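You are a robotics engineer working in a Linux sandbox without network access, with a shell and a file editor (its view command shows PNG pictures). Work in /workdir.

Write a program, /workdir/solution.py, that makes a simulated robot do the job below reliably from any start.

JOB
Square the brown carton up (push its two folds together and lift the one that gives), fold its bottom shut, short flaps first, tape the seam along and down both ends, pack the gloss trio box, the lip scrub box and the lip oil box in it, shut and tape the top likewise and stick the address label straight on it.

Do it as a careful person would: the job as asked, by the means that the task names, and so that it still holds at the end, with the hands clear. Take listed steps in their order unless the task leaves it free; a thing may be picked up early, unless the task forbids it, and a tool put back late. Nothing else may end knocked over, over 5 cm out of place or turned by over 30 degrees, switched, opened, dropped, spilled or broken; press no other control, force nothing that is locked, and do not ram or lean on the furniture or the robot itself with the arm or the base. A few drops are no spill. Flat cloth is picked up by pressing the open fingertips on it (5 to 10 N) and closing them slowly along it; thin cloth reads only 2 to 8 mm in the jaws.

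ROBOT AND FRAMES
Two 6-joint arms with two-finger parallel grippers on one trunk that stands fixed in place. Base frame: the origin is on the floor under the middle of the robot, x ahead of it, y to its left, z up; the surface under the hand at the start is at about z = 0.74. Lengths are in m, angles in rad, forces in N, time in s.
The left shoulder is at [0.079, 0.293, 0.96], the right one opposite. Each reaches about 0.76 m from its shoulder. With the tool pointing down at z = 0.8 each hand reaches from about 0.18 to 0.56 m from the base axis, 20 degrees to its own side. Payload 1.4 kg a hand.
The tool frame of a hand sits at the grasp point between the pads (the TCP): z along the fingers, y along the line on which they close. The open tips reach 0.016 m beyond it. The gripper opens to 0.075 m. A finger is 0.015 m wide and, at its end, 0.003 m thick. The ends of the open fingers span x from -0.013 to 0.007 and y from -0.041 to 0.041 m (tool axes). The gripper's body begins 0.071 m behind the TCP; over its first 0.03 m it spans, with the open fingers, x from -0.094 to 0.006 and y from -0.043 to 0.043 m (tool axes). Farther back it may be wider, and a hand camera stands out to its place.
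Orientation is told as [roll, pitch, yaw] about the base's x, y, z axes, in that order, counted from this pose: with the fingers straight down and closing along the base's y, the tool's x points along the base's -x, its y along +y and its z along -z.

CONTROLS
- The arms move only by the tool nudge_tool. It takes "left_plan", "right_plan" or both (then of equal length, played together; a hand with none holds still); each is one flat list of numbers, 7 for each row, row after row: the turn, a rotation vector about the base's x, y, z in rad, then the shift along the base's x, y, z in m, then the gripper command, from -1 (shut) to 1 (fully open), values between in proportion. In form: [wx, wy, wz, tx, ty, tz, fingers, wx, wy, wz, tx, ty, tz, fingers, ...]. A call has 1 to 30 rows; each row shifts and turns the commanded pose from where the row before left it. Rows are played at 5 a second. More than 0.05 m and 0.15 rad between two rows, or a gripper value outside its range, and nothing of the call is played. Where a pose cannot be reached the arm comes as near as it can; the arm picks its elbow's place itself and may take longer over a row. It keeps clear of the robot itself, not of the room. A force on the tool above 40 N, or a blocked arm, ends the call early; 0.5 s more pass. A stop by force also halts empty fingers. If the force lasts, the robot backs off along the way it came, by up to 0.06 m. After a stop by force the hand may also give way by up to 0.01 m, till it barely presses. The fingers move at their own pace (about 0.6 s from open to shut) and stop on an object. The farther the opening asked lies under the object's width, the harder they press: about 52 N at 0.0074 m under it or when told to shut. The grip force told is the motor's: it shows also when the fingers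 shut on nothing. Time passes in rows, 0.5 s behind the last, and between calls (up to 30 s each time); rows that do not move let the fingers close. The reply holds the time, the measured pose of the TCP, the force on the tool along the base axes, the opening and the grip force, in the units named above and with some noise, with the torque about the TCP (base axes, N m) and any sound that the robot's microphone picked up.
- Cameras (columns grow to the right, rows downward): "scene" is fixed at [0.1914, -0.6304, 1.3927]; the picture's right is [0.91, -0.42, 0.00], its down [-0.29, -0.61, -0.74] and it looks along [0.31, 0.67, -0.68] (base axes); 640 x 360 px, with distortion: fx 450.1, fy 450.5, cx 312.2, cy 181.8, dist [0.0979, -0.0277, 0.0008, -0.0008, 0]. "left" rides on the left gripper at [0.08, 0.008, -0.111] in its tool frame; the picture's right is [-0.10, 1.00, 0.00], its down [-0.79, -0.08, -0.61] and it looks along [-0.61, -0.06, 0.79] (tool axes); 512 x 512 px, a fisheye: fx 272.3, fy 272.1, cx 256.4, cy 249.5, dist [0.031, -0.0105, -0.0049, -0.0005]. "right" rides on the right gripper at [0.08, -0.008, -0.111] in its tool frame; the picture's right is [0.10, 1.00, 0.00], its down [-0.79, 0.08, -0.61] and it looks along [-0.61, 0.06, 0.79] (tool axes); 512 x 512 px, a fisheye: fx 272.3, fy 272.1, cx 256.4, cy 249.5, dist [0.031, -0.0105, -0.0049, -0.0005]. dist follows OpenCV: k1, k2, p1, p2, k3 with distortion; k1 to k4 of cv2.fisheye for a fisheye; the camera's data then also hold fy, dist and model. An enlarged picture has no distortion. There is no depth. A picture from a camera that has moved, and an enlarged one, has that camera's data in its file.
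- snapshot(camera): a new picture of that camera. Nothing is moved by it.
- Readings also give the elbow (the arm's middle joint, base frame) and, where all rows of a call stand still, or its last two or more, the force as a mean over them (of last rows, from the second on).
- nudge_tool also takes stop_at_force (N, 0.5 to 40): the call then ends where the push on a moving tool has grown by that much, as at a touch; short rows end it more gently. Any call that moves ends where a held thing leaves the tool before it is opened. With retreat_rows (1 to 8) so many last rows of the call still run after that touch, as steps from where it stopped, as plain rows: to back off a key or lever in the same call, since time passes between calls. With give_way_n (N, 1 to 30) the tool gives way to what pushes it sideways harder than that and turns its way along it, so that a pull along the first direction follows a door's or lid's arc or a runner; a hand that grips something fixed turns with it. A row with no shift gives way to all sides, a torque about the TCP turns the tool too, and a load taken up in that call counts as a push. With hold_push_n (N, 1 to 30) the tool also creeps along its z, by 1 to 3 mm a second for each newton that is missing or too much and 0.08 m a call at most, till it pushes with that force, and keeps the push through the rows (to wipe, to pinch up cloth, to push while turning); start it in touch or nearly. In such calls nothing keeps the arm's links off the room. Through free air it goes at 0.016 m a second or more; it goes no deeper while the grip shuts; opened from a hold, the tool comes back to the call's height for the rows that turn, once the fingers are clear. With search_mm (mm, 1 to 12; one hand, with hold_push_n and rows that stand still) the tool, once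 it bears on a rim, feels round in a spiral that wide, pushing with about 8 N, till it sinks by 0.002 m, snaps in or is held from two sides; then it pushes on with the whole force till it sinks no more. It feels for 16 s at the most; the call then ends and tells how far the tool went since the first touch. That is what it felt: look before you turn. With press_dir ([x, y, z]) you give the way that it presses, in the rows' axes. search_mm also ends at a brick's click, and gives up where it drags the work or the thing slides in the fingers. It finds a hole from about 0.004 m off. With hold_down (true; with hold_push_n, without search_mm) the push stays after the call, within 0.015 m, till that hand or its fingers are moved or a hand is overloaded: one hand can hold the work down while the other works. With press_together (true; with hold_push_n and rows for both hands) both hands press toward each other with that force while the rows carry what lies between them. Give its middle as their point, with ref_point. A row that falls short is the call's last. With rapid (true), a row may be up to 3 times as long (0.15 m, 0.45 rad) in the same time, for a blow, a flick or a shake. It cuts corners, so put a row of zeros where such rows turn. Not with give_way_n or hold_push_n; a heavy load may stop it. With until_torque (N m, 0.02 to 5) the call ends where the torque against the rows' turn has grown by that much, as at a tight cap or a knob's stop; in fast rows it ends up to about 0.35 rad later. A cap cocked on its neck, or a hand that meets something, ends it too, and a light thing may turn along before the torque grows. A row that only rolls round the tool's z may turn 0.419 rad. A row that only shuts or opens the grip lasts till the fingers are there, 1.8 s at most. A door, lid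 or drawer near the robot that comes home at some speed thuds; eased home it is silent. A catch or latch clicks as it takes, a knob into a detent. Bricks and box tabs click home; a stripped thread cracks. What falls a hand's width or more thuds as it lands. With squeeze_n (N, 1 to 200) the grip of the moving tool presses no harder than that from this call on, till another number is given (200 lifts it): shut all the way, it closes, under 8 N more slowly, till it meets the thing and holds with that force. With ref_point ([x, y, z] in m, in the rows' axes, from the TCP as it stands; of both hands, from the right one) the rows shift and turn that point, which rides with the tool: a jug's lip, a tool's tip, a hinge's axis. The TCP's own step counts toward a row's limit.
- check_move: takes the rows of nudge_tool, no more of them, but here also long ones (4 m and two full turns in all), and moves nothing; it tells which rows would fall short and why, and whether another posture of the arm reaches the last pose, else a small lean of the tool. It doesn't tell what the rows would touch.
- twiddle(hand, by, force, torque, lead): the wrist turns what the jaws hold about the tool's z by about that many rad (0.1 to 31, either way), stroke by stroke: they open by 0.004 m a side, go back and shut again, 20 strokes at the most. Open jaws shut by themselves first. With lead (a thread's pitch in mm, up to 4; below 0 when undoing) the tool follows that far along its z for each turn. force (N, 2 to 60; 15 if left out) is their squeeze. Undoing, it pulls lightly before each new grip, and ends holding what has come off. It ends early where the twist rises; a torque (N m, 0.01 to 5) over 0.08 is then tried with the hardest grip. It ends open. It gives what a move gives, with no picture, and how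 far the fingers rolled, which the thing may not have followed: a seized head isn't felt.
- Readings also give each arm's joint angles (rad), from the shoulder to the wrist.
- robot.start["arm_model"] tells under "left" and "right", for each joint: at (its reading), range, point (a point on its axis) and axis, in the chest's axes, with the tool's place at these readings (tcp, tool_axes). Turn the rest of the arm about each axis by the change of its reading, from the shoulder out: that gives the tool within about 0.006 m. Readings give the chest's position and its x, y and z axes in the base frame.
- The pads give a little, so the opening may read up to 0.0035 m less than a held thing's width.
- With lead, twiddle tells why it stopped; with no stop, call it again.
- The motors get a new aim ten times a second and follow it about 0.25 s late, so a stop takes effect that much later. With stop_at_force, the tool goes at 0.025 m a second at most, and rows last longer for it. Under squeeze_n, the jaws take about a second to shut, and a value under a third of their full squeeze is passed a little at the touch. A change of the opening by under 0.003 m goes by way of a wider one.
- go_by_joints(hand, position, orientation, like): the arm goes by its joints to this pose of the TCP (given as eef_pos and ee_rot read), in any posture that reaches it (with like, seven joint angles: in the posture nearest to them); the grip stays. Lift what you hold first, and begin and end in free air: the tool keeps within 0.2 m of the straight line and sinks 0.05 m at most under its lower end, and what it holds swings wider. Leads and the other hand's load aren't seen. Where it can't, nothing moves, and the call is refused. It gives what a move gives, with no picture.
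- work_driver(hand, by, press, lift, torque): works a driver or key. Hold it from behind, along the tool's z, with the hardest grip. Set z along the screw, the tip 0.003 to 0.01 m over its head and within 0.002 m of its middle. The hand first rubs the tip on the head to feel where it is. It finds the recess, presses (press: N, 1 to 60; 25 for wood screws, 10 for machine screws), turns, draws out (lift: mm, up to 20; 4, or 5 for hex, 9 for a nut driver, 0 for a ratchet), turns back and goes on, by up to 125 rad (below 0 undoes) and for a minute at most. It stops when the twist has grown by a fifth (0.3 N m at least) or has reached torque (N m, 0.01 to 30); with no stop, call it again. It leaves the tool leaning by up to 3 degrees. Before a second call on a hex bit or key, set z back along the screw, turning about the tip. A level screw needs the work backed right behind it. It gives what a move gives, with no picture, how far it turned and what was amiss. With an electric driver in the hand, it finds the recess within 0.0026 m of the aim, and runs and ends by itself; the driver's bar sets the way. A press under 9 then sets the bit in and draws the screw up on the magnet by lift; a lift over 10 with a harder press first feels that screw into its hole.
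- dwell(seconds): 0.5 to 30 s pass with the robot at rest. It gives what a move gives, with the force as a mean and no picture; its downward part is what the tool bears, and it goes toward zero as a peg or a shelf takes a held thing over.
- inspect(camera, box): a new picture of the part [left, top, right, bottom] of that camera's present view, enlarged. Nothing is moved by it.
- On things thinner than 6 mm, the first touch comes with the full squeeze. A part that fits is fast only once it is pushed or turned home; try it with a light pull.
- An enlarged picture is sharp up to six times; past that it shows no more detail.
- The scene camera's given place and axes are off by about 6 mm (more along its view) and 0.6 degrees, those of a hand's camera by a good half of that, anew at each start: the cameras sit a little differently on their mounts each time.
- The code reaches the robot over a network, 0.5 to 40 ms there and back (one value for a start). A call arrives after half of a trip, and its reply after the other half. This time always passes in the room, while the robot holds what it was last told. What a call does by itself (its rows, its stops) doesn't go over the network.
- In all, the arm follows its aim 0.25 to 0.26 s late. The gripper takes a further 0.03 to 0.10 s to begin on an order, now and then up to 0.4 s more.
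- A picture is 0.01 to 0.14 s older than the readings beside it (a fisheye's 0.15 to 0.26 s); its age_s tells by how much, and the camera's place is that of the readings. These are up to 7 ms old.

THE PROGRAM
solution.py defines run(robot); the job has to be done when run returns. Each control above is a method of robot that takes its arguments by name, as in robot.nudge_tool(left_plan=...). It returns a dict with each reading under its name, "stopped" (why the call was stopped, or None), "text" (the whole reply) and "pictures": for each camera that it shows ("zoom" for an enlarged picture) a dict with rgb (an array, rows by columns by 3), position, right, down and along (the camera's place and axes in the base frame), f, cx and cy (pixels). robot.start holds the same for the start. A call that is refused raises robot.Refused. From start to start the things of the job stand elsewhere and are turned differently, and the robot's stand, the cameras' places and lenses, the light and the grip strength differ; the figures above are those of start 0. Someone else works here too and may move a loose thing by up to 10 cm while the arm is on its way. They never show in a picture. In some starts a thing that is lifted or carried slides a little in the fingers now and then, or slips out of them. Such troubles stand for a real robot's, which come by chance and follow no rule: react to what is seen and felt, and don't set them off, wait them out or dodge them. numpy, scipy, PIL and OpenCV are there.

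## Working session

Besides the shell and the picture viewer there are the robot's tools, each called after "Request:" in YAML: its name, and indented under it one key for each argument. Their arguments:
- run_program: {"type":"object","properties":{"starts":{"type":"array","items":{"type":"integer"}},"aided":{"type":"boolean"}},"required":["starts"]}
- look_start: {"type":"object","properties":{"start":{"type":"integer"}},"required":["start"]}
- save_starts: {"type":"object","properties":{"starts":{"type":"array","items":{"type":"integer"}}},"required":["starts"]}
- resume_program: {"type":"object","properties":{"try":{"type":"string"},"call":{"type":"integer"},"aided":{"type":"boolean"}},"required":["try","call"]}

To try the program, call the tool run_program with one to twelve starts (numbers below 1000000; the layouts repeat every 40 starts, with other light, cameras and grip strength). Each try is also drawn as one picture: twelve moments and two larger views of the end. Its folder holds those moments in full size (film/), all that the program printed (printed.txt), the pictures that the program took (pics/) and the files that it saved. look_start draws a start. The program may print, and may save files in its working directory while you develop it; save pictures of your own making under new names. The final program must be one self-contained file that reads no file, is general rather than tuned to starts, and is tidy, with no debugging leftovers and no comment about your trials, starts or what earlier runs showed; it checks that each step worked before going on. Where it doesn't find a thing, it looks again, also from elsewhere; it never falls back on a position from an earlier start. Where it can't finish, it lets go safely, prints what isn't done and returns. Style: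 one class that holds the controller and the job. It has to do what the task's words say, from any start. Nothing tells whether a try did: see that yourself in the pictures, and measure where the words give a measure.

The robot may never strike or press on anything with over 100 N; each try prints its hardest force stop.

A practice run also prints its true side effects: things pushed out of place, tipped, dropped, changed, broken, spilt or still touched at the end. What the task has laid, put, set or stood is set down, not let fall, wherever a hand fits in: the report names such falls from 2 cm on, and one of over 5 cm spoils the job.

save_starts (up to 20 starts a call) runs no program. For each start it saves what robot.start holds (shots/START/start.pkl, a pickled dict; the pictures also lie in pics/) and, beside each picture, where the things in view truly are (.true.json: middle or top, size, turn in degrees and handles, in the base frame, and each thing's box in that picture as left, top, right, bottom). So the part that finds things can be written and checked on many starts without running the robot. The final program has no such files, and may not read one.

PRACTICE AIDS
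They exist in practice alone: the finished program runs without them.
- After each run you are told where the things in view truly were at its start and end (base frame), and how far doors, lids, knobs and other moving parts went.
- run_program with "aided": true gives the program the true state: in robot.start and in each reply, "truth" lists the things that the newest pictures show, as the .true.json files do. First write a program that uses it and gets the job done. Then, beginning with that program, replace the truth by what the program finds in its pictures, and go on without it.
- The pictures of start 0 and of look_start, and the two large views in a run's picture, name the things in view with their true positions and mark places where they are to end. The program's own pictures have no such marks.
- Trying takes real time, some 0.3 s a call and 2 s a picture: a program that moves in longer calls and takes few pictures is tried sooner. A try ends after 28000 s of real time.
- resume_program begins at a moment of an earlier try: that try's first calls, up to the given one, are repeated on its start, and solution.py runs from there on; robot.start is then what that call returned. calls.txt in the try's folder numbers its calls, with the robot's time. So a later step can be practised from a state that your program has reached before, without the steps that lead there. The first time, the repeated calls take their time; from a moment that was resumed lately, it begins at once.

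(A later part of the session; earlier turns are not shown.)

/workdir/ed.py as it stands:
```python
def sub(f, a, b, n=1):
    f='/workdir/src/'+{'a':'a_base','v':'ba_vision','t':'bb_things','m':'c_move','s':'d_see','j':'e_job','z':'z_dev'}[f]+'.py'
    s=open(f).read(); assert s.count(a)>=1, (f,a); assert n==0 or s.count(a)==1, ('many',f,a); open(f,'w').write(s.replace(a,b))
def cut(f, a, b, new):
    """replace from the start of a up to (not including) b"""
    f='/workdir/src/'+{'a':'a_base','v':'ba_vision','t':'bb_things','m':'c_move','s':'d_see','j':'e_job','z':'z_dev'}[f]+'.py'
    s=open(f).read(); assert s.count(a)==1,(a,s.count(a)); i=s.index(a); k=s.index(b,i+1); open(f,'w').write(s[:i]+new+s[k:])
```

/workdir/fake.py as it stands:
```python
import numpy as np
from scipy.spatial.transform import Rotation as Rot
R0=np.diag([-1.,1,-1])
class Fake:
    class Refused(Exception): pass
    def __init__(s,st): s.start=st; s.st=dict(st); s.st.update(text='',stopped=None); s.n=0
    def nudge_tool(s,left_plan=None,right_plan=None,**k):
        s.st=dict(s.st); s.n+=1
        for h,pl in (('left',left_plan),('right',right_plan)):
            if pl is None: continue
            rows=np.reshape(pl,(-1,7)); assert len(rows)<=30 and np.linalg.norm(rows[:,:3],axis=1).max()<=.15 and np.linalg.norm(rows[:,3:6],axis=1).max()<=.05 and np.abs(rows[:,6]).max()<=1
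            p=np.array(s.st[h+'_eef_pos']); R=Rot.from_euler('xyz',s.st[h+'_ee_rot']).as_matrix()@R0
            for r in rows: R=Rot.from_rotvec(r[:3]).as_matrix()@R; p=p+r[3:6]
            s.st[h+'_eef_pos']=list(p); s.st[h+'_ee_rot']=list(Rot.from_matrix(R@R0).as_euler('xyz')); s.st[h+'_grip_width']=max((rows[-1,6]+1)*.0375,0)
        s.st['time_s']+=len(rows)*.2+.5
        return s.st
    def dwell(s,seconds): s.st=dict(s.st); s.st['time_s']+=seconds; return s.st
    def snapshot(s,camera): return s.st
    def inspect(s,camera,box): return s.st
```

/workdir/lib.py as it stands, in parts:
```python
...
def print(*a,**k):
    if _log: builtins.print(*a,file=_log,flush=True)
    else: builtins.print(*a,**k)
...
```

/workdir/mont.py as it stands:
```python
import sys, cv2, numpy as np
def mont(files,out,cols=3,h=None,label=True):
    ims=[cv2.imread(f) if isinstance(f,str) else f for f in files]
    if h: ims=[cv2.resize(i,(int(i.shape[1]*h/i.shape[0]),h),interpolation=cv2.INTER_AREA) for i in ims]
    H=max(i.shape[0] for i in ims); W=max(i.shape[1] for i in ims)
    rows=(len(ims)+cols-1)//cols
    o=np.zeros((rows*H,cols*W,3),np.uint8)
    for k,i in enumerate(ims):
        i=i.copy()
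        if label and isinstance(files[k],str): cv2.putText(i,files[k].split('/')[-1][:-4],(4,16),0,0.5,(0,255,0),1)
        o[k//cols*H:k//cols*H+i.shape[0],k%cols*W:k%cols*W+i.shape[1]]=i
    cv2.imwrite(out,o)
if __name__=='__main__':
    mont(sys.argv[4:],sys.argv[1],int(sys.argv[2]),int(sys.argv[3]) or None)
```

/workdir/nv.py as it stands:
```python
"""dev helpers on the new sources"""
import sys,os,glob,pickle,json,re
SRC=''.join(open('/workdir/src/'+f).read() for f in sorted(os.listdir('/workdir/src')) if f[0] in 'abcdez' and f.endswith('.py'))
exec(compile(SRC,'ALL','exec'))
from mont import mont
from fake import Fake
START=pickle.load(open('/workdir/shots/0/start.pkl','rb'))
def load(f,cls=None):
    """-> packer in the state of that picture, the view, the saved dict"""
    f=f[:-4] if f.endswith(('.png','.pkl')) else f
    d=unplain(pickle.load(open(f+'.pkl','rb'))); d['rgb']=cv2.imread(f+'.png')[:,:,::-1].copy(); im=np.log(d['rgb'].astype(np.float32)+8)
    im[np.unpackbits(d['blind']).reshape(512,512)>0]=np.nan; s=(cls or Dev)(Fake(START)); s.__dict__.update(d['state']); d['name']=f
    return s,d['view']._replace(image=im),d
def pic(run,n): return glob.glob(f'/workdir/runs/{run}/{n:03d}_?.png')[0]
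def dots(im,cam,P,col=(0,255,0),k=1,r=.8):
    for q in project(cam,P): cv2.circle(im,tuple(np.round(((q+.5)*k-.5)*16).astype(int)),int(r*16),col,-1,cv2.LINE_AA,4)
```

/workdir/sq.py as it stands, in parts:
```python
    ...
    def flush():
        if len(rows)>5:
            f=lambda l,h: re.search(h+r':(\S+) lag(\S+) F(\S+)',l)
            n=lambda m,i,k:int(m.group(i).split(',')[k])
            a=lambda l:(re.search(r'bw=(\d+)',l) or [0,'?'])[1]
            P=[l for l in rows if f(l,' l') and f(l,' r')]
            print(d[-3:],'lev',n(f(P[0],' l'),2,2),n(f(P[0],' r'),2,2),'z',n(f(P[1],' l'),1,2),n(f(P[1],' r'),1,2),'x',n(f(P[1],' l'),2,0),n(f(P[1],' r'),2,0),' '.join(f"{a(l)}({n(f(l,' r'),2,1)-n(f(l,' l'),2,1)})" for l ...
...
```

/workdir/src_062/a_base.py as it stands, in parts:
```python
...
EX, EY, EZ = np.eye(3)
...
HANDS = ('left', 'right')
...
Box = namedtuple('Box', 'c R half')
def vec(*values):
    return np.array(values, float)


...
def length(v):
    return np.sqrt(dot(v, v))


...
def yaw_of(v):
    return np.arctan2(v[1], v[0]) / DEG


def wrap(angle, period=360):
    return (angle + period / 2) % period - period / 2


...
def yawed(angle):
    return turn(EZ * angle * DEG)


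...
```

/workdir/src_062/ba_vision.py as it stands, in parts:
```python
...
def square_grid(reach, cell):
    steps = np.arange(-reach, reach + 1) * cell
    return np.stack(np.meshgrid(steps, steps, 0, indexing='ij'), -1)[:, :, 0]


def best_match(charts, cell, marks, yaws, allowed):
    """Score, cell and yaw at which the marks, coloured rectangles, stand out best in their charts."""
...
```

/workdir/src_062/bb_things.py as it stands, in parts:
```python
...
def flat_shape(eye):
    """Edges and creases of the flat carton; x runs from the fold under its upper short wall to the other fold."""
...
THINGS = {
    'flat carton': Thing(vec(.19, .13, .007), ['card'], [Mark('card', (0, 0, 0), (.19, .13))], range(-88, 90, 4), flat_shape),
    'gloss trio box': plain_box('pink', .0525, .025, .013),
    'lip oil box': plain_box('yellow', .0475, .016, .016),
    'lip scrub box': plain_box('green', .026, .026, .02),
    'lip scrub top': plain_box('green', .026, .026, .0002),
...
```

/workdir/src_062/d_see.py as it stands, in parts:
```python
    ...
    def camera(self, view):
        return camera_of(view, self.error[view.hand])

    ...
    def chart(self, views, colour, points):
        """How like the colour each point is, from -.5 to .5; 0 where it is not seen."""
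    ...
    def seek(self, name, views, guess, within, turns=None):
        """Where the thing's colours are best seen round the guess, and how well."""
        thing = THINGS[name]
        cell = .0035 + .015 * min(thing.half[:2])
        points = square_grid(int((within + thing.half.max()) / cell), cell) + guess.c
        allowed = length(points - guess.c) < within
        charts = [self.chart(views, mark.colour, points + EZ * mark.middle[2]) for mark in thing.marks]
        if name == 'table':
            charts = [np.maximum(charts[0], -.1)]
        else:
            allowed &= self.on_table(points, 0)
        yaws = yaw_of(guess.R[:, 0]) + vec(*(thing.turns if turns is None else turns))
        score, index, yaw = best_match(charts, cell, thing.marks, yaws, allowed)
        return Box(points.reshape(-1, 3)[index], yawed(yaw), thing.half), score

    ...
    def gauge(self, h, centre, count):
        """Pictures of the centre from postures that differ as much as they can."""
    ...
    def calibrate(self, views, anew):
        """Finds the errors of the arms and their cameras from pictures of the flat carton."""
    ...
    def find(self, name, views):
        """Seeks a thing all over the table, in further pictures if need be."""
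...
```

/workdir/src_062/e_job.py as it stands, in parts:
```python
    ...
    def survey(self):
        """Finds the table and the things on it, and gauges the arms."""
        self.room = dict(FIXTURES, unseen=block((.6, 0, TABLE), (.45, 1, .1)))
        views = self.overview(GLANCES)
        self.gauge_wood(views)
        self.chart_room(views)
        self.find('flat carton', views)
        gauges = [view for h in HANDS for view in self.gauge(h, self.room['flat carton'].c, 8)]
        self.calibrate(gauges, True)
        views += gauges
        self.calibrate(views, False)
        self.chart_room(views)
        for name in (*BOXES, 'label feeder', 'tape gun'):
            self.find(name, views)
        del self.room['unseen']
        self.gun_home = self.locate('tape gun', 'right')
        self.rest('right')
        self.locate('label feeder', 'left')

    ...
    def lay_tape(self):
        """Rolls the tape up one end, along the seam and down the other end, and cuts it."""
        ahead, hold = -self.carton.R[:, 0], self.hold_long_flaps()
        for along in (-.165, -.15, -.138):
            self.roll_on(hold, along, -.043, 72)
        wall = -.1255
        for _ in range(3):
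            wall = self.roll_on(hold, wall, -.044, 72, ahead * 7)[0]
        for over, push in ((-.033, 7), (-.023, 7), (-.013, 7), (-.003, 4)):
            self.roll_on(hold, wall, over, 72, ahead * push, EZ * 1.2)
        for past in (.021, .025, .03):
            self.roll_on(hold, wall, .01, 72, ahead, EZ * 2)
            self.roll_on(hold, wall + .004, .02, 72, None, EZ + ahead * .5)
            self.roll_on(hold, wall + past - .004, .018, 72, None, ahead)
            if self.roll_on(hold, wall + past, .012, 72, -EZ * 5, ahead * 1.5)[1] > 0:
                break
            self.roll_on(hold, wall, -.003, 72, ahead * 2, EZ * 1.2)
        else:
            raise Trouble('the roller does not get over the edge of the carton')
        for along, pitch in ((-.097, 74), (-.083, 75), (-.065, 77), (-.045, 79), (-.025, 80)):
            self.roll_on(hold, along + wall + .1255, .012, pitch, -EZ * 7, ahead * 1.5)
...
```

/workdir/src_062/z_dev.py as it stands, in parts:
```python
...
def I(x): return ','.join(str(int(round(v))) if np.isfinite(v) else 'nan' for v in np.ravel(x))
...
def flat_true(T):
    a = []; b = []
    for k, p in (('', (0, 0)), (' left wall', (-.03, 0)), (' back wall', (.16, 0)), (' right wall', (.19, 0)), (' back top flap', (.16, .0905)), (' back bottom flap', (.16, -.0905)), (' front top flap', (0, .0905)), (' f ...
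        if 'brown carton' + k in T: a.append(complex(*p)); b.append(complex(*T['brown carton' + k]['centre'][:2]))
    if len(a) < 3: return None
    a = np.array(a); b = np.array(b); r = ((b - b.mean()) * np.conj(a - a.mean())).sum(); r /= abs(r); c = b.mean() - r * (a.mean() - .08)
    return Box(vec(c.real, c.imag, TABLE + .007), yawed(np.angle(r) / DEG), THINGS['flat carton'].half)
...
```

```bash
cd /workdir && cat src/z_dev.py
```

```text
# ================================================================ development shim (not in the final program)
import builtins, pickle, sys, os, glob, time, traceback
np.set_printoptions(precision=4, suppress=True, linewidth=200)
LOG = None
def log(*a):
    builtins.print(*a, file=LOG, flush=True)
def I(x): return ','.join(str(int(round(v))) if np.isfinite(v) else 'nan' for v in np.ravel(x))
def plain(x):
    if isinstance(x, tuple) and hasattr(x, '_fields'): return {'__nt': type(x).__name__, 'v': [plain(v) for v in x]}
    if isinstance(x, dict): return {k: plain(v) for k, v in x.items()}
    if isinstance(x, (list, tuple)): return type(x)(plain(v) for v in x)
    return x
def unplain(x):
    if isinstance(x, dict) and '__nt' in x: return globals()[x['__nt']](*[unplain(v) for v in x['v']])
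    if isinstance(x, dict): return {k: unplain(v) for k, v in x.items()}
    if isinstance(x, (list, tuple)): return type(x)(unplain(v) for v in x)
    return x
def caller(n=1):
    f = sys._getframe(2); names = []
    while f and len(names) < n:
        if f.f_code.co_name not in ('play', 'move', 'go', 'snap', 'view_of', 'attempt', '<lambda>', '<listcomp>', 'look', 'glance', 'jaws', 'choose', 'choose_pair'): names.append(f'{f.f_code.co_name}:{f.f_lineno}')
        f = f.f_back
    return '<'.join(names)
def flat_true(T):
    a = []; b = []
    for k, p in (('', (0, 0)), (' left wall', (-.03, 0)), (' back wall', (.16, 0)), (' right wall', (.19, 0)), (' back top flap', (.16, .0905)), (' back bottom flap', (.16, -.0905)), (' front top flap', (0, .0905)), (' front bottom flap', (0, -.0905)), (' left top flap', (-.03, .087)), (' left bottom flap', (-.03, -.087)), (' right top flap', (.19, .087)), (' right bottom flap', (.19, -.087))):
        if 'brown carton' + k in T: a.append(complex(*p)); b.append(complex(*T['brown carton' + k]['centre'][:2]))
    if len(a) < 3: return None
    a = np.array(a); b = np.array(b); r = ((b - b.mean()) * np.conj(a - a.mean())).sum(); r /= abs(r); c = b.mean() - r * (a.mean() - .08)
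    return Box(vec(c.real, c.imag, TABLE + .007), yawed(np.angle(r) / DEG), THINGS['flat carton'].half)
SIDES = ('right', 'left', 'front', 'back')
def tube_true(T, old):
    """the true carton in its own frame (z toward the top); angles that are not listed stay as in old"""
    flaps = old.flaps.copy() if old else np.zeros((2, 4)); skew = old.skew if old else 0
    for e, end in enumerate(('top', 'bottom')):
        for i, side in enumerate(SIDES):
            if f'brown carton {side} {end} flap' in T: flaps[e, i] = T[f'brown carton {side} {end} flap']['now']
    for side, k in (('left', 1), ('right', 1), ('back', -1)):
        if f'brown carton {side} wall' in T: skew = k * (T[f'brown carton {side} wall']['now'] - 90)
    P = panels(Carton(0 * EZ, np.eye(3), skew, flaps)); a = []; b = []
    for i, side in enumerate(SIDES):
        kind = 'short' if i < 2 else 'long'
        for mine, name in ((f'carton wall {i}', f'brown carton {side} wall' if side != 'front' else 'brown carton'), (f'carton upper {kind} flap {i}', f'brown carton {side} top flap'), (f'carton lower {kind} flap {i}', f'brown carton {side} bottom flap')):
            if name in T: a.append(P[mine].c); b.append(T[name]['centre'])
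    if len(a) < 4: return None
    a = np.array(a); b = np.array(b); R = Rotation.align_vectors(b - b.mean(0), a - a.mean(0))[0].as_matrix()
    return Carton(b.mean(0) - R @ a.mean(0), R, skew, flaps)
def like(t, mine):
    """the true carton, with its axes named as in mine"""
    c, R, skew, flaps = t
    if R[:, 2] @ mine.R[:, 2] < 0: R, skew, flaps = R * vec(1, -1, -1), -skew, flaps[::-1, [0, 1, 3, 2]]
    if R[:, 0] @ mine.R[:, 0] < 0: R, flaps = R * vec(-1, -1, 1), flaps[:, [1, 0, 3, 2]]
    return Carton(c, R, skew, flaps)
class Spy:
    def __init__(s, robot): s.r, s.n, s.truth, s.start, s.Refused = robot, 0, {}, robot.start, robot.Refused; s.take(robot.start)
    def take(s, reply):
        s.fresh = {t['name']: t for t in reply.get('truth') or []}; s.truth.update(s.fresh)
        return reply
    def __getattr__(s, name):
        def call(**k):
            s.n += 1
            r = s.take(getattr(s.r, name)(**k))
            if r.get('stopped'): log('stopped', s.n, caller(4).split('<', 1)[-1], r['stopped'][:70])
            for m in re.findall('(left|right) hand out of reach.*?: (row.*)', r['text']): log('SHORT', s.n, caller(4).split('<', 1)[-1], *m)
            return r
        return call
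class Dev(Packer):
    USE_TRUTH = False
    def __init__(s, robot):
        super().__init__(Spy(robot)); s.pics = 0; s.frame = (0 * EZ, np.eye(3)); s.true_tube = None; s.first = 0; s.last_step = 99; s.seen = {}; s.sups = []
    def view_of(s, h):
        v = super().view_of(h); s.pics += 1; name = f'{s.pics:03d}_{h[0]}'; s.seen.update(s.robot.fresh)
        cv2.imwrite(name + '.png', s.reading['pictures'][h]['rgb'][:, :, ::-1])
        pickle.dump(plain(dict(view=v._replace(image=None), blind=np.packbits(np.isnan(v.image[..., 0])), truth=s.robot.truth, fresh=s.robot.fresh, state=s.state(), where=caller(3))), open(name + '.pkl', 'wb'))
        return v
    def state(s): return {k: v for k, v in s.__dict__.items() if k not in ('robot', 'reading', 'rng', 'seen', 'first', 'last_step')}
    def mine(s, x): return x._replace(c=s.frame[0] + s.frame[1] @ x.c, R=s.frame[1] @ x.R)
    def true_box(s, name, T):
        if name == 'flat carton': b = flat_true(T); return b and s.mine(b)
        t = T.get(name.replace('tape', 'red tape'))
        if name == 'label feeder':
            t = T.get('address label')
            return t and s.mine(Box(vec(*t['centre']) - yawed(t['yaw']) @ LABEL.c, yawed(t['yaw']), THINGS[name].half))
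        return t and s.mine(Box(vec(*t['centre']), yawed(t['yaw']), THINGS[name].half))
    def miss(s, name, T):
        t, b = s.true_box(name, T), s.room[name]
        if not t: return '?'
        return f"{I((b.c - t.c)[:2] * 1e3)} {wrap(yaw_of(b.R[:, 0]) - yaw_of(t.R[:, 0]), 90 if 'scrub' in name else 180 if 'box' in name else 360):.1f}"
    def calibrate(s, views, anew):
        miss = super().calibrate(views, anew); t = flat_true(s.robot.truth); b = s.room['flat carton']
        if t: R = b.R @ t.R.T; s.frame = (b.c - R @ t.c, R); log('cal', len(views), I(miss), 'frame', I((b.c - t.c) * 1e3), round(yaw_of(R[:, 0]), 1))
        return miss
    def seek(s, name, views, guess, within, turns=None):
        r = super().seek(name, views, guess, within, turns); s.score = r[1]; return r
    def fit(s, *a, **k):
        r = super().fit(*a, **k); s.support = np.nanmean(r.support); return r
    def find(s, name, views):
        try: super().find(name, views)
        except Trouble:
            t = s.true_box(name, s.robot.truth); log('NOT FOUND', name)
            if not (t and s.USE_TRUTH): raise
            s.room[name] = t
        log('find', name, round(s.score, 2), s.miss(name, s.robot.truth), 'at', I(s.room[name].c[:2] * 1e3), I(yaw_of(s.room[name].R[:, 0])))
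    def recognize(s, name, views):
        r = super().recognize(name, views); T = s.seen; s.seen = {}
        log(f'  #{s.pics} recognize', name, f'{s.score:.2f} {s.support:.2f} moved', r and round(r * 1e3), 'err', s.miss(name, T), 'at', I(s.room[name].c[:2] * 1e3), I(yaw_of(s.room[name].R[:, 0])), caller())
        return r
    def look(s, h, *a, **k):
        if sys._getframe(2).f_code.co_name != 'x' and h == 'left': s.seen = {}
        return super().look(h, *a, **k)
    def fit_carton(s, *a):
        r = super().fit_carton(*a); s.sups.append(r[0]); return r
    def see_packed(s, name):
        r = super().see_packed(name); t = tube_true(s.robot.fresh, s.true_tube); T = s.robot.truth
        if t: t = like(t, s.carton._replace(R=s.frame[1].T @ s.carton.R))
        log(f'  #{s.pics} packed', r is not None and I(r @ s.carton.R * 1e3), *[f"{n.split()[1]} {I((vec(*T[n]['centre']) - t.c) @ t.R * 1e3)} {wrap(T[n]['yaw'] - yaw_of(t.R[:, 0]), 90):.0f}" for n in BOXES if t and n in s.robot.fresh])
        return r
    def show(s, c): return f"{I(c.c * 1e3)} u{I(c.R[:, 0] * 100)} skew {c.skew:.0f} flaps {I(c.flaps[0])}/{I(c.flaps[1])}"
    def see_carton(s, *a, **k):
        guess = s.carton; s.seen = {}; s.sups = []; r = super().see_carton(*a, **k); s.support = max(s.sups); t = tube_true(s.seen, s.true_tube); c = s.carton
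        if t:
            s.true_tube = t; t = like(s.mine(t), c); rot = turn_of(c.R @ t.R.T) / DEG
            log(f'  #{s.pics} carton true', s.show(t), f'| guess off {I((guess.c - t.c) * 1e3)} {I(turn_of(guess.R @ t.R.T) / DEG)} | fit {s.support:.2f}/{len(s.sups)} err', I((c.c - t.c) * 1e3), I(rot), f'{c.skew - t.skew:.0f}', I(c.flaps[0] - t.flaps[0]), caller())
            if s.USE_TRUTH and (length(c.c - t.c) > .012 or length(rot) > 5 or abs(c.skew - t.skew) > 6 or np.abs(c.flaps[0] - t.flaps[0]).max() > 15):
                s.set_carton(t._replace(R=turn(-rot * DEG * vec(-1, -1, 0)) @ t.R if length(rot[:2]) < 5 else t.R)); log('     (truth used)')
        else: log(f'  #{s.pics} carton fit', s.show(c), f'{s.support:.2f}', caller())
        return r
    def play(s, targets):
        try: super().play(targets)
        except Trouble:
            log('STOP', caller(2), s.reading['time_s'], s.reading['stopped']); log({h: [I(t[h].q / DEG) for t in targets[::4]] for h in targets[0]}, {h: I(s.joints(h) / DEG) for h in HANDS}); raise
        ang = ' '.join(''.join(w[0] for w in k.split()[2:]) + f"={t['now']:.0f}" for k, t in s.robot.fresh.items() if 'now' in t and abs(t['now']) > 3)
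        builtins.print(s.robot.n, f"t{s.reading['time_s']:.0f}", caller(2), *[f"{h[0]}:{I(s.pose(h).p * 1e3)} lag{I(s.lag(h) * 1e3)} F{I(s.reading[h + '_force'])} off{length(s.sent[h][0] - s.read_pose(h)[0]) * 1e3:.0f}/{length(turn_of(s.sent[h][1] @ s.read_pose(h)[1].T)) / DEG:.0f} w{s.width(h) * 1e3:.0f} q{I(s.joints(h) / DEG)}" for h in targets[0]], ang, *re.findall('heard: .*', s.reading['text']), file=MOVES, flush=True)
    def roll_on(s, hold, along, over, pitch, *a):
        r = super().roll_on(hold, along, over, pitch, *a); at = s.gun_way(0, 0, 0).at
        builtins.print('     roller aim', I((along * 1e3, over * 1e3, pitch)), 'at', I(vec(*r) * 1e3), 'side', I(s.lag('right', at) @ s.carton.R[:, 1] * 1e3), s.true_roller(), file=MOVES, flush=True)
        return r
    def true_roller(s):
        T = s.robot.fresh; g = T.get('red tape gun'); t = tube_true(T, s.true_tube)
        if not (g and t and g.get('handles')): return ''
        t = like(t, s.carton._replace(R=s.frame[1].T @ s.carton.R)); hd = g['handles'][0]; hd = hd['at'] if isinstance(hd, dict) and 'at' in hd else hd
        try: a = (vec(*g['centre']) - t.c) @ t.R * (-1, 1, 1); b = (vec(*hd) - t.c) @ t.R * (-1, 1, 1)
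        except Exception: return str(g)
        d = a - b; ang = np.arctan2(d[2], d[0]) - np.arctan2(-.017, -.0915) - np.pi
        return f"| true gun c {I(a * 1e3)} handle {I(b * 1e3)} carton {I((s.mine(t).c - s.carton.c) @ s.carton.R * 1e3)} {I(turn_of(s.mine(t).R @ s.carton.R.T) / DEG)}"
    def bare_seam(s):
        r = super().bare_seam(); log(f'  #{s.pics} seam', ''.join('.' if x else '#' for x in r)); return r
    def steps(s): return super().steps()[s.first:s.last_step + 1]
    def mark(s, i, name):
        pickle.dump(plain(dict(state=s.state(), truth=s.robot.truth, n=s.robot.n)), open(f'step{i}.pkl', 'wb'))
        for f in (LOG, MOVES): builtins.print(f"STEP {i} {name} call {s.robot.n} t{s.reading['time_s']:.0f} real {time.time() - T0:.0f}", file=f, flush=True)
    def attempt(s, name, step):
        i = [x[0] for x in Packer.steps(s)].index(name); s.mark(i, name)
        def logged():
            try: step()
            except Exception as t: log('TROUBLE', type(t).__name__[:1], t, [f'{x.name}:{x.lineno}' for x in traceback.extract_tb(t.__traceback__)[1:]]); raise
        r = super().attempt(name, logged)
        if r and i == s.last_step: s.mark(i + 1, 'next')
        return r
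def run(robot):
    global LOG, MOVES, T0
    LOG = open('log.txt', 'w'); MOVES = open('moves.txt', 'w'); T0 = time.time()
    s = Dev(robot); s.last_step = LAST
    if RESUME:
        d = unplain(pickle.load(open(f'/workdir/runs/{RESUME[0]}/step{RESUME[1]}.pkl', 'rb'))); s.__dict__.update(d['state']); s.first = RESUME[1]; s.robot.n = d.get('n', 316); s.robot.truth = {**d['truth'], **s.robot.truth}
    try: s.work()
    except Exception: log(traceback.format_exc()); raise
    finally: log(f"END call {s.robot.n} t{s.reading['time_s']:.0f} real {time.time() - T0:.0f}")
```

```bash
cd /workdir && python3 - <<'E'
from ed import *
sub('s',"""        score, index, yaw = best_match(charts, cell, thing.marks, yaws, allowed)
""","""        zooms = (.9, 1, 1.1, 1.2) if name == 'flat carton' and not self.error['left'].any() else (1,)
        score, index, yaw = max(best_match(charts, cell / zoom, thing.marks, yaws, allowed) for zoom in zooms)
""")
E
cat > t62.py <<'E'
from nv import *
import time
for run in sys.argv[1:]:
  try:
    views=[load(pic(run,n))[1] for n in range(1,9)]
    s,_,d=load(pic(run,9)); name='flat carton'; t=flat_true(d['truth'])
    g=Box(s.table_top.c+EZ*.007,s.table_top.R@yawed(-90),THINGS[name].half)
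    t0=time.time(); b,sc=s.seek(name,views,g,.7); t0=time.time()-t0
    o=s.room['flat carton']
    print(run,'true',I(t.c[:2]*1e3),I(yaw_of(t.R[:,0])),'| old',I((o.c-t.c)[:2]*1e3),I(wrap(yaw_of(o.R[:,0])-yaw_of(t.R[:,0]),180)),'| new',I((b.c-t.c)[:2]*1e3),I(wrap(yaw_of(b.R[:,0])-yaw_of(t.R[:,0]),180)),round(sc,2),round(t0,1),flush=True)
  except Exception as e: print(run,'x',repr(e)[:60])
E
(python3 t62.py $(ls runs | grep -E '^06[12]_') > /tmp/a.txt &  python3 t62.py $(ls runs | grep -E '^0(5[789]|60)_') > /tmp/b.txt; wait); cat /tmp/a.txt /tmp/b.txt
```

```text
061_start361 true 532,-250 -53 | old 12,6 3 | new 12,11 3 0.68 4.2
061_start362 true 436,-254 -111 | old 2,-2 -3 | new 2,-2 -3 0.68 3.9
061_start364 true 510,-161 -60 | old 18,-6 -2 | new 29,-1 -2 0.55 3.9
061_start365 true 445,-219 -98 | old 18,-20 -4 | new 18,-14 -4 0.56 3.8
061_start367 true 475,-182 -62 | old -9,2 0 | new -9,2 0 0.69 3.9
061_start368 true 368,-289 -119 | old -10,9 -3 | new -10,9 -3 0.64 4.1
061_start370 true 391,-149 -89 | old -5,20 -3 | new 6,15 1 0.65 4.4
061_start371 true 432,-315 -119 | old 34,26 -5 | new 29,-13 -1 0.57 3.9
061_start372 true 417,-196 -125 | old -7,-1 1 | new -7,-1 1 0.58 3.8
061_start374 true 482,-271 -120 | old -12,-4 0 | new -12,-4 0 0.66 3.9
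061_start375 true 298,-175 -110 | old 11,-4 6 | new 11,1 2 0.59 4.0
061_start376 true 515,-210 -114 | old -9,10 2 | new -26,-1 2 0.59 3.8
062_start417 true 506,-255 -109 | old -1,9 1 | new 43,-2 13 0.43 3.8
062_start418 true 505,-235 -79 | old 85,-84 87 | new 53,3 3 0.48 3.8
062_start419 true 423,-215 -84 | old 19,-14 0 | new 19,2 0 0.58 3.8
062_start420 true 444,-213 -65 | old 3,7 3 | new 3,7 3 0.68 3.9
062_start421 true 477,-221 -126 | old -11,16 4 | new -11,16 4 0.58 3.8
062_start422 true 452,-112 -103 | old -15,9 -1 | new -15,9 -1 0.68 3.8
062_start423 true 464,-248 -90 | old 11,-6 -4 | new 27,5 0 0.57 3.9
062_start424 true 454,-266 -95 | old 1,1 3 | new 1,12 -1 0.65 3.9
062_start425 true 532,-239 -109 | old 14,-95 -85 | new 46,-8 -1 0.56 4.0
062_start426 true 413,-194 -101 | old -2,-4 1 | new -2,-4 1 0.72 3.9
062_start427 true 445,-308 -83 | old 29,-93 85 | new 35,-11 -3 0.57 3.9
062_start428 true 503,-220 -78 | old 77,-81 88 | new 55,6 4 0.62 3.9
057_start200 true 441,-130 -96 | old 6,9 2 | new 6,9 2 0.64 4.4
057_start201 true 532,-250 -53 | old 12,6 3 | new 12,6 3 0.67 3.9
057_start205 true 445,-219 -98 | old 15,-23 -2 | new 20,-12 -2 0.65 3.9
057_start212 true 417,-196 -125 | old -7,3 -1 | new -7,3 -1 0.65 3.8
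057_start217 true 506,-256 -109 | old 18,1 7 | new 23,-5 7 0.48 3.9
057_start218 true 504,-235 -79 | old 86,-82 89 | new 86,-82 89 0.48 3.9
057_start219 true 423,-215 -84 | old 18,-14 0 | new 18,2 0 0.6 4.2
057_start220 true 444,-213 -65 | old -1,1 3 | new -1,1 3 0.6 4.0
057_start222 true 452,-112 -103 | old -15,5 -1 | new -15,5 -1 0.68 3.9
057_start227 true 446,-308 -83 | old 7,16 -3 | new 29,5 -3 0.6 4.0
057_start233 true 563,-230 -69 | old -13,-2 -3 | new -13,-2 -3 0.65 3.9
057_start239 true 466,-249 -99 | old -1,11 1 | new 5,11 1 0.63 3.8
058_start241 true 532,-250 -53 | old -2,2 1 | new -2,2 1 0.65 3.8
058_start247 true 475,-182 -62 | old -9,2 0 | new -9,2 0 0.75 3.8
058_start248 true 368,-289 -119 | old -10,9 -3 | new -10,-2 1 0.61 3.9
058_start252 true 417,-196 -125 | old -7,-3 1 | new -7,-3 1 0.66 3.8
058_start259 true 423,-215 -84 | old 18,-14 0 | new 18,2 0 0.61 3.8
058_start260 true 444,-213 -65 | old -1,-1 -1 | new -1,-1 -1 0.66 3.8
059_start243 true 467,-258 -63 | old -11,38 1 | new 22,16 1 0.59 4.0
059_start253 true 301,-152 -121 | old -4,-9 1 | new -4,-9 1 0.59 4.0
059_start255 true 298,-175 -110 | old 5,-6 6 | new 5,-6 6 0.55 3.9
059_start281 true 532,-250 -53 | old 3,6 3 | new 14,0 3 0.69 3.8
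059_start292 true 417,-196 -125 | old -12,-1 -1 | new -12,-1 -1 0.59 3.9
059_start299 true 423,-215 -84 | old 18,-14 0 | new 18,-3 -4 0.63 4.0
060_start283 true 467,-258 -63 | old -5,25 3 | new 6,19 3 0.7 3.9
060_start293 true 301,-153 -121 | old -8,-11 1 | new -8,-11 1 0.58 3.9
060_start295 true 298,-175 -110 | old 11,1 6 | new 11,1 2 0.55 3.8
060_start300 true 444,-213 -65 | old 3,1 -1 | new 3,1 -1 0.65 3.9
060_start321 true 532,-250 -53 | old 1,11 3 | new 12,6 3 0.67 3.9
060_start332 true 417,-196 -125 | old -9,-1 1 | new -9,-1 1 0.63 4.0
060_start335 true 298,-175 -110 | old 5,-1 6 | new 11,5 2 0.58 3.9
060_start339 true 423,-215 -84 | old 24,-19 0 | new 24,-3 -4 0.59 4.0
```

```bash
cd /workdir && cat > t63.py <<'E'
from nv import *
import time,io
import builtins
LOG=sys.stdout
for run in sys.argv[1:]:
    views=[load(pic(run,n))[1] for n in range(9,25)]
    s,_,d=load(pic(run,24),Packer); name='flat carton'; t=flat_true(d['truth'])
    o=s.room[name]
    print(run,'true',I(t.c[:2]*1e3),I(yaw_of(t.R[:,0])),'| start',I((o.c-t.c)[:2]*1e3),I(wrap(yaw_of(o.R[:,0])-yaw_of(t.R[:,0]),180)))
    g=Box(s.table_top.c+EZ*.007,s.table_top.R@yawed(-90),THINGS[name].half)
    b,sc=s.seek(name,views,g,.7); print('   all gauges',I((b.c-t.c)[:2]*1e3),I(wrap(yaw_of(b.R[:,0])-yaw_of(t.R[:,0]),180)),round(sc,2))
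    guess=o._replace(R=g.R)
    print('   ',*[f"{I((b.c-t.c)[:2]*1e3)}/{I(wrap(yaw_of(b.R[:,0])-yaw_of(t.R[:,0]),180))}/{sc:.2f}" for v in views for b,sc in [s.seek(name,[v],guess,.13)]])
    t0=time.time()
    try: m=s.calibrate(views,True); print('   cal',I(m),I((s.room[name].c-t.c)*1e3),round(time.time()-t0))
    except Trouble as e: print('   ',e)
    sys.stdout.flush()
E
(python3 t63.py 062_start425 062_start428 062_start417 > /tmp/a.txt &  python3 t63.py 057_start218 062_start418 062_start427 > /tmp/b.txt; wait); cat /tmp/a.txt /tmp/b.txt
```

```text
062_start425 true 532,-239 -109 | start 14,-95 -85
   all gauges 3,-46 -1 0.55
    -8,-150/87/0.55 8,-144/-89/0.45 19,-73/11/0.54 19,-79/11/0.57 -3,-117/7/0.55 -8,-101/7/0.48 -14,-101/11/0.47 -8,-79/7/0.52 25,8/-5/0.38 35,-19/-1/0.37 30,-30/-1/0.35 -8,-41/3/0.53 30,19/-1/0.51 25,-19/3/0.50 3,-30/3/0.55 3,-19/-1/0.63
   cal 3,3,2,2,2,2,1,2,3,1,1,4,2 -15,5,0 47
062_start428 true 503,-220 -78 | start 77,-81 88
   all gauges 22,-43 0 0.52
    55,-119/88/0.54 66,-81/4/0.45 55,-136/84/0.47 28,-48/0/0.52 17,-65/0/0.53 44,-174/88/0.55 38,-152/88/0.49 38,-157/84/0.55 0,17/0/0.42 6,17/0/0.40 6,22/-4/0.43 22,-43/4/0.49 11,-92/88/0.34 22,-27/4/0.48 38,-21/4/0.50 66,-97/88/0.54
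    the flat carton is not seen well enough to gauge the arms
062_start417 true 506,-255 -109 | start -1,9 1
   all gauges 10,-7 1 0.58
    -1,-12/1/0.69 -1,-7/1/0.72 -1,-2/1/0.71 -1,-12/1/0.51 16,-18/1/0.60 10,-18/1/0.56 16,-18/1/0.62 16,-18/1/0.65 -1,26/-3/0.42 -6,20/-7/0.43 -6,31/-7/0.34 -6,26/-7/0.34 16,-12/-3/0.43 10,-12/-3/0.38 16,-7/-3/0.22 27,-2/-3/0.39
   cal 4,2,1,4,4,2,2,1,3,2,1,1,2,2,2 -12,-5,0 40
057_start218 true 504,-235 -79 | start 86,-82 89
   all gauges 4,-22 -7 0.47
    -7,-17/-3/0.43 -2,-22/-3/0.44 -2,-17/-3/0.42 -2,-22/-3/0.43 9,-1/-3/0.38 -2,5/-3/0.41 -2,5/-3/0.42 -2,5/-3/0.39 4,16/5/0.36 36,5/-3/0.35 20,21/-11/0.34 20,-55/5/0.47 64,-28/1/0.34 26,-33/5/0.47 42,-28/9/0.45 75,-104/89/0.46
    the flat carton is not seen well enough to gauge the arms
062_start418 true 505,-235 -79 | start 85,-84 87
   all gauges 9,-19 -9 0.49
    -2,-8/-1/0.46 -2,-8/-1/0.46 -2,-8/-1/0.46 31,-63/-85/0.46 4,3/-1/0.42 -7,-3/-1/0.44 -7,-3/-1/0.44 -7,-3/-1/0.43 9,19/3/0.38 15,14/3/0.35 25,25/-5/0.36 15,-46/7/0.47 58,-19/-1/0.31 15,-35/3/0.47 31,-24/7/0.46 69,-95/-89/0.51
    the flat carton is not seen well enough to gauge the arms
062_start427 true 445,-308 -83 | start 29,-93 85
   all gauges 7,-49 -3 0.56
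    7,-16/-3/0.49 7,-16/-3/0.51 7,-16/-3/0.46 7,-16/-3/0.46 7,-27/-3/0.45 7,-27/-3/0.46 7,-27/-3/0.48 7,-27/-3/0.47 7,16/1/0.34 7,11/1/0.38 7,11/1/0.46 2,-82/81/0.29 -3,-22/1/0.43 7,-38/5/0.50 -14,-22/5/0.53 -9,-22/5/0.52
   cal 0,0,0,0,2,0,0,0,2,2,1,3,2,5,2,3 -13,-4,0 40
```

```bash
cd /workdir && cat > t64.py <<'E'
from nv import *
run=sys.argv[1]; fs=[]
for n in map(int,sys.argv[2:]):
    s,v,d=load(pic(run,n),Packer); t=flat_true(d['truth']); im=d['rgb'][:,:,::-1].copy()
    e=flat_shape(vec(0,0,1))[0]; dots(im,s.camera(v),e.points@t.R.T+t.c,r=1.5)
    pts=square_grid(60,.006)+t.c; ch=s.chart([v],'card',pts); c=cv2.resize(np.clip((ch+.5)*255,0,255).astype(np.uint8),(512,512))
    cv2.imwrite(f'v/g{n}.png',np.vstack([im,cv2.cvtColor(c,cv2.COLOR_GRAY2BGR)])); fs.append(f'v/g{n}.png')
cv2.imwrite('v/m.png',cv2.resize(np.hstack([cv2.imread(f) for f in fs]),None,fx=.7,fy=.7,interpolation=cv2.INTER_AREA))
E
python3 t64.py 062_start428 9 11 14 21 24
```

```text
(no output)
```

View /workdir/v/m.png

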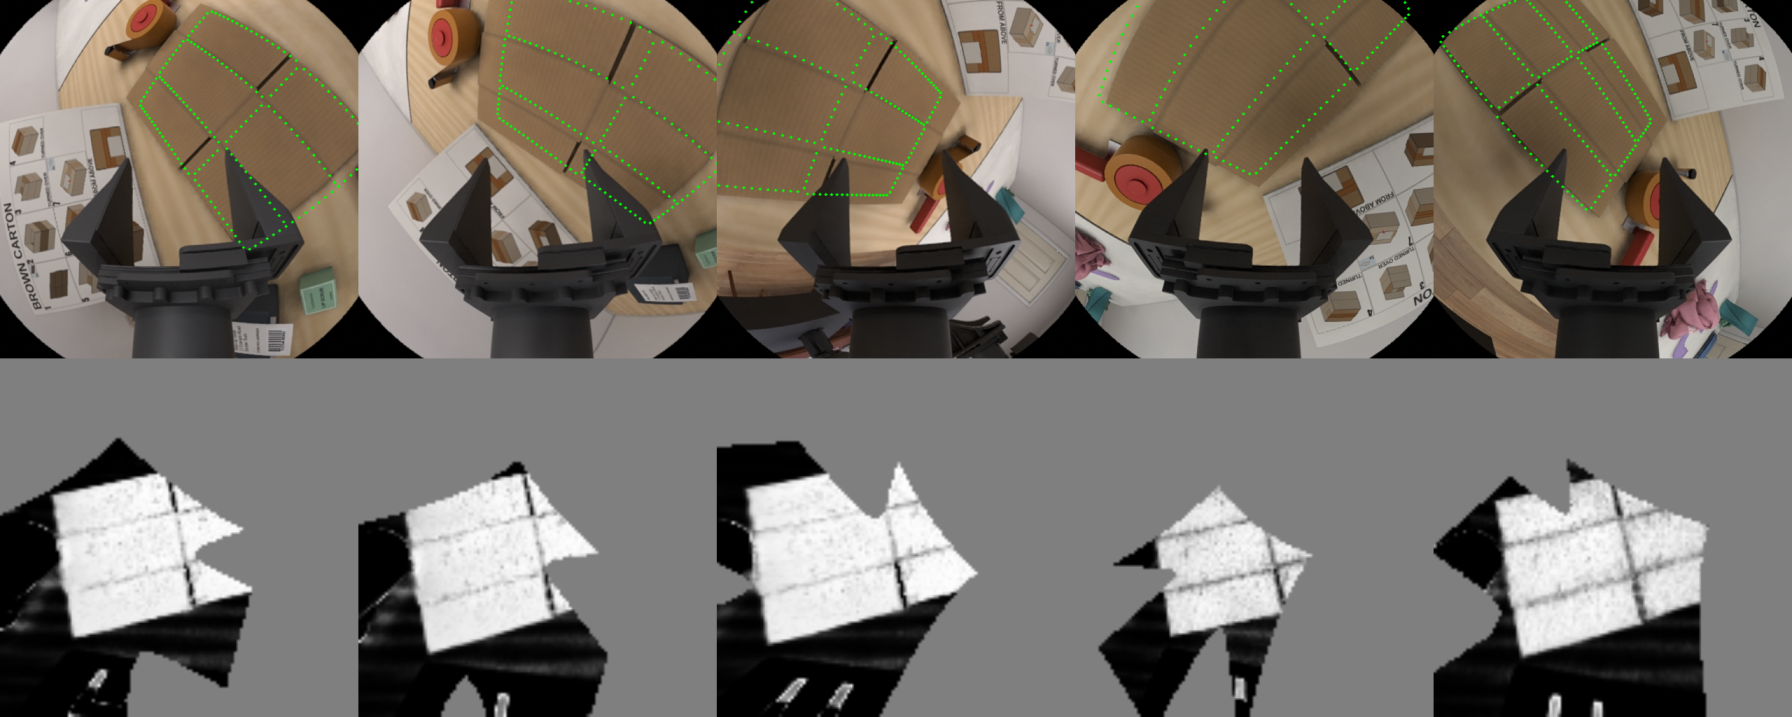

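```bash
cd /workdir && python3 - <<'E'
from ed import *
sub('s',"""        zooms = (.9, 1, 1.1, 1.2) if name == 'flat carton' and not self.error['left'].any() else (1,)
        score, index, yaw = max(best_match(charts, cell / zoom, thing.marks, yaws, allowed) for zoom in zooms)
""","""        score, index, yaw = best_match(charts, cell, thing.marks, yaws, allowed)
""")
E
cat > t63.py <<'E'
from nv import *
for run in sys.argv[1:]:
    views=[load(pic(run,n))[1] for n in range(1,25)]
    s,_,d=load(pic(run,24),Packer); name='flat carton'; t=flat_true(d['truth'])
    o=s.room[name]; g=Box(s.table_top.c+EZ*.007,s.table_top.R@yawed(-90),THINGS[name].half)
    f=lambda b:f"{I((b.c-t.c)[:2]*1e3)} {I(wrap(yaw_of(b.R[:,0])-yaw_of(t.R[:,0]),180))}"
    print(run,'start',f(o),*[f'| {f(b)} {sc:.2f} ({length(b.c-o.c)*1e3:.0f})' for vs in (views,views[8:]) for b,sc in [s.seek(name,vs,g,.7)]],flush=True)
E
(python3 t63.py $(ls runs | grep -E '^06[2]_') 057_start218 > /tmp/a.txt &  python3 t63.py $(ls runs | grep -E '^06[1]_') > /tmp/b.txt; wait); cat /tmp/a.txt /tmp/b.txt
```

```text
062_start417 start -1,9 1 | 5,-2 1 0.48 (12) | 5,-2 1 0.51 (12)
062_start418 start 85,-84 87 | -7,30 -1 0.50 (147) | 9,-19 -9 0.49 (100)
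062_start419 start 19,-14 0 | -3,-14 0 0.51 (22) | -3,-14 -4 0.50 (22)
062_start420 start 3,7 3 | 3,1 -1 0.61 (5) | 3,-4 -1 0.61 (11)
062_start421 start -11,16 4 | 0,11 0 0.62 (12) | 0,5 0 0.62 (15)
062_start422 start -15,9 -1 | -4,3 3 0.68 (12) | -4,3 3 0.69 (12)
062_start423 start 11,-6 -4 | 0,-6 -4 0.50 (11) | 0,0 -4 0.51 (12)
062_start424 start 1,1 3 | -4,6 -1 0.70 (8) | -4,6 -1 0.72 (8)
062_start425 start 14,-95 -85 | 3,-24 -1 0.54 (72) | 3,-24 -1 0.55 (72)
062_start426 start -2,-4 1 | 4,-9 1 0.69 (8) | 4,-9 1 0.68 (8)
062_start427 start 29,-93 85 | 7,-22 1 0.50 (74) | 7,-38 1 0.54 (59)
062_start428 start 77,-81 88 | 17,-27 0 0.48 (81) | 11,-21 0 0.45 (89)
057_start218 start 86,-82 89 | -7,38 -3 0.48 (152) | 4,-22 -7 0.47 (101)
061_start361 start 12,6 3 | 1,0 -1 0.61 (12) | 1,0 -1 0.61 (12)
061_start362 start 2,-2 -3 | 2,-2 1 0.65 (0) | 2,-2 1 0.64 (0)
061_start364 start 18,-6 -2 | 2,-1 -2 0.56 (17) | -3,-1 -2 0.57 (22)
061_start365 start 18,-20 -4 | 2,-14 -4 0.47 (17) | 2,-3 -4 0.47 (23)
061_start367 start -9,2 0 | -4,-3 4 0.63 (8) | -4,-3 4 0.61 (8)
061_start368 start -10,9 -3 | 1,-13 -3 0.57 (24) | 6,-19 1 0.57 (32)
061_start370 start -5,20 -3 | -5,15 1 0.60 (5) | -5,15 1 0.63 (5)
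061_start371 start 34,26 -5 | 12,15 -1 0.48 (24) | 7,9 -1 0.53 (32)
061_start372 start -7,-1 1 | -1,-11 -3 0.59 (12) | -1,-11 -3 0.59 (12)
061_start374 start -12,-4 0 | -1,-4 0 0.58 (11) | -1,-4 0 0.56 (11)
061_start375 start 11,-4 6 | 0,1 2 0.64 (12) | 0,1 2 0.66 (12)
061_start376 start -9,10 2 | -4,-6 2 0.57 (17) | -4,-12 2 0.57 (22)
```

```bash
cd /workdir && python3 - <<'E'
from ed import *
sub('j',"""        gauges = [view for h in HANDS for view in self.gauge(h, self.room['flat carton'].c, 8)]
""","""        for _ in range(3):
            aim = self.room['flat carton'].c
            gauges = [view for h in HANDS for view in self.gauge(h, aim, 8)]
            self.find('flat carton', views + gauges)
            if length(self.room['flat carton'].c - aim) < .045:
                break
""")
E
cat lg.sh mv.sh; ./lg.sh 062_start421 "STEP 1" 170 | head -40
```

```text
#!/bin/sh
# lg.sh RUN [from-pattern]: compact log
grep -v "^left_\|^right_\|^time\|^find\|^cal\|^lef$\|^chest\|^{'" runs/$1/log.txt | sed -n "/${2:-STEP 2}/,\$p" | grep -v "recognize.*0\.[3-9][0-9] 0\.[3-9][0-9] moved [0-9] " | sed 's/ the / /g; s/carton true //; s/flaps //; s/STEP \([0-9]*\) .* call/S\1/; s/ real.*//' | cut -c1-${3:-200}
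#!/bin/sh
# mv.sh RUN STEP PATTERN [from,to] : compact moves of one step
awk -v s="$2" '/^STEP/{on=($2==s)} on' runs/$1/moves.txt | grep -E "$3" | sed -E 's/[a-z_]+:([0-9]+)<[a-z_<>]+:[0-9]+/\1/; s/ [lr]w=[0-9]*//g; s/ w0//g; s/ t[0-9]+ / /' | sed -n "${4:-1,40}p" | cut -c1-${5:-200}
S1 85 t166
  #33 recognize gloss trio box 0.47 0.56 moved 11 err 5,-4 -0.6 at 678,291 -81 locate:1214
S2 126 t245
  #37 recognize flat carton 0.72 0.27 moved 15 err 1,0 -0.3 at 419,-137 -91 locate:1214
  #39 428,-45,824 u-2,-100,0 skew -3 0,0,0,0/0,1,0,0 | guess off -6,-1,0 0,0,0 | fit 0.52/4 err 3,0,0 0,0,0 1 -2,-1,-2,0 open_tube:1589
S3 171 t354
  #41 376,-12,871 u2,-100,0 skew 4 0,0,0,0/0,1,2,1 | guess off 14,2,-1 0,0,-1 | fit 0.54/2 err 1,-1,-1 0,0,0 0 -1,-1,-3,2 lead_carton:1625
S4 187 t407
  #43 363,-14,871 u17,-99,0 skew 2 95,96,-1,-1/0,1,0,1 | guess off 14,1,-1 0,0,-8 | fit 0.58/1 err 3,-1,-1 0,0,0 -0 1,1,-3,0 fold_short_flaps:1831
S5 227 t514
  #45 417,-89,871 u85,-52,0 skew 2 95,96,-1,-1/0,1,0,1 | guess off 3,-1,-1 0,0,0 | fit 0.53/3 err 4,0,-1 0,0,0 -1 -1,1,-1,-1 lead_carton:1625
  #47 421,-90,871 u86,-51,0 skew 2 95,96,51,52/0,1,1,1 | guess off 1,0,-1 0,0,-1 | fit 0.59/1 err 3,-2,-1 0,0,0 -1 -1,1,0,0 fold_long_flaps:1844
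S6 269 t607
  #50 recognize tape gun 0.61 0.52 moved 11 err 1,2 -0.3 at 417,-518 39 locate:1214
  #56 465,-122,871 u94,-35,0 skew 2 95,96,90,90/0,0,1,1 | guess off -41,30,-1 0,0,-10 | fit 0.49/29 err 7,-2,-1 0,0,0 -1 -6,-8,1,7 tape:1991
  #58 seam ###################################################.#######
S7 369 t840
  #60 384,-5,854 u1,3,-100 skew 2 93,94,90,90/0,0,0,1 | guess off 6,-5,2 -2,1,0 | fit 0.56/3 err 2,-8,0 -2,1,0 -2 -5,-7,-2,0 roll:1688
  #62 388,-9,793 u96,-28,0 skew -2 0,0,0,1/94,92,90,90 | guess off 2,-1,3 0,0,0 | fit 0.54/3 err 5,2,3 0,0,0 -0 -1,-1,0,-2 roll:1688
  #64 388,-8,793 u96,-28,0 skew -2 0,0,-14,-15/93,92,90,90 | guess off 5,1,3 0,0,0 | fit 0.59/1 err 6,-1,3 0,0,0 -0 2,0,-1,-1 spread_long_flaps:1791
S8 408 t944
  #66 383,7,793 u0,-100,0 skew -2 0,0,-14,-15/93,91,90,90 | guess off 7,-7,3 0,0,0 | fit 0.57/3 err 3,0,3 0,0,0 -0 0,0,-1,0 lead_carton:1625
TROUBLE T gloss trio box is not in jaws ['<lambda>:2124', 'pack:2045', 'fetch:1463', 'shift_box:1444', 'pick:1375']
  #71 383,7,793 u0,-100,0 skew -2 0,0,-14,-15/93,91,90,90 | guess off 3,0,3 0,0,0 | fit 0.57/6 err 4,-2,3 0,0,0 -0 -1,1,0,0 work:2164
  #72 recognize gloss trio box 0.39 0.24 moved 70 err 21,-20 0.2 at 530,293 -79 locate:1214
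  #73 recognize gloss trio box 0.61 0.21 moved 23 err 15,1 -1.0 at 525,314 -80 locate:1214
  #74 recognize gloss trio box 0.50 0.16 moved 22 err -2,1 -5.7 at 508,314 -85 pick:1362
TROUBLE T gloss trio box is not in jaws ['<lambda>:2124', 'pack:2045', 'fetch:1462', 'pick:1375']
  #76 383,7,793 u0,-100,0 skew -2 0,0,-14,-15/93,91,90,90 | guess off 4,-2,3 0,0,0 | fit 0.59/6 err 4,-1,3 0,0,0 0 0,0,0,0 work:2164
  #77 recognize gloss trio box 0.53 0.24 moved 14 err 14,-8 0.4 at 518,305 -85 locate:1214
  #78 recognize gloss trio box 0.47 0.23 moved 24 err -9,-5 1.4 at 495,308 -84 pick:1362
TROUBLE T gloss trio box is not in jaws ['<lambda>:2124', 'pack:2045', 'fetch:1462', 'pick:1375']
  #80 383,7,793 u0,-100,0 skew -2 0,0,-14,-15/93,91,90,90 | guess off 4,-1,3 0,0,0 | fit 0.57/6 err 5,-1,3 0,0,0 0 -1,1,0,0 work:2164
  #81 recognize gloss trio box 0.54 0.21 moved 18 err 16,3 -3.7 at 507,314 -88 locate:1214
  #82 recognize gloss trio box 0.50 0.13 moved None err 16,3 -3.7 at 507,314 -88 pick:1362
  #83 recognize gloss trio box 0.51 0.27 moved 19 err 11,19 -1.4 at 502,330 -86 locate:1214
  #84 recognize gloss trio box 0.50 0.34 moved 22 err 11,-2 0.1 at 503,309 -84 pick:1362
TROUBLE T gloss trio box is not in jaws ['<lambda>:2124', 'pack:2045', 'fetch:1462', 'pick:1375']
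  #86 383,7,793 u0,-100,0 skew -2 0,0,-14,-15/93,91,90,90 | guess off 5,-1,3 0,0,0 | fit 0.57/6 err 6,0,3 0,0,0 -0 -1,0,-1,0 work:2164
  #87 recognize gloss trio box 0.48 0.16 moved 14 err 15,4 -2.5 at 513,315 -87 locate:1214
```

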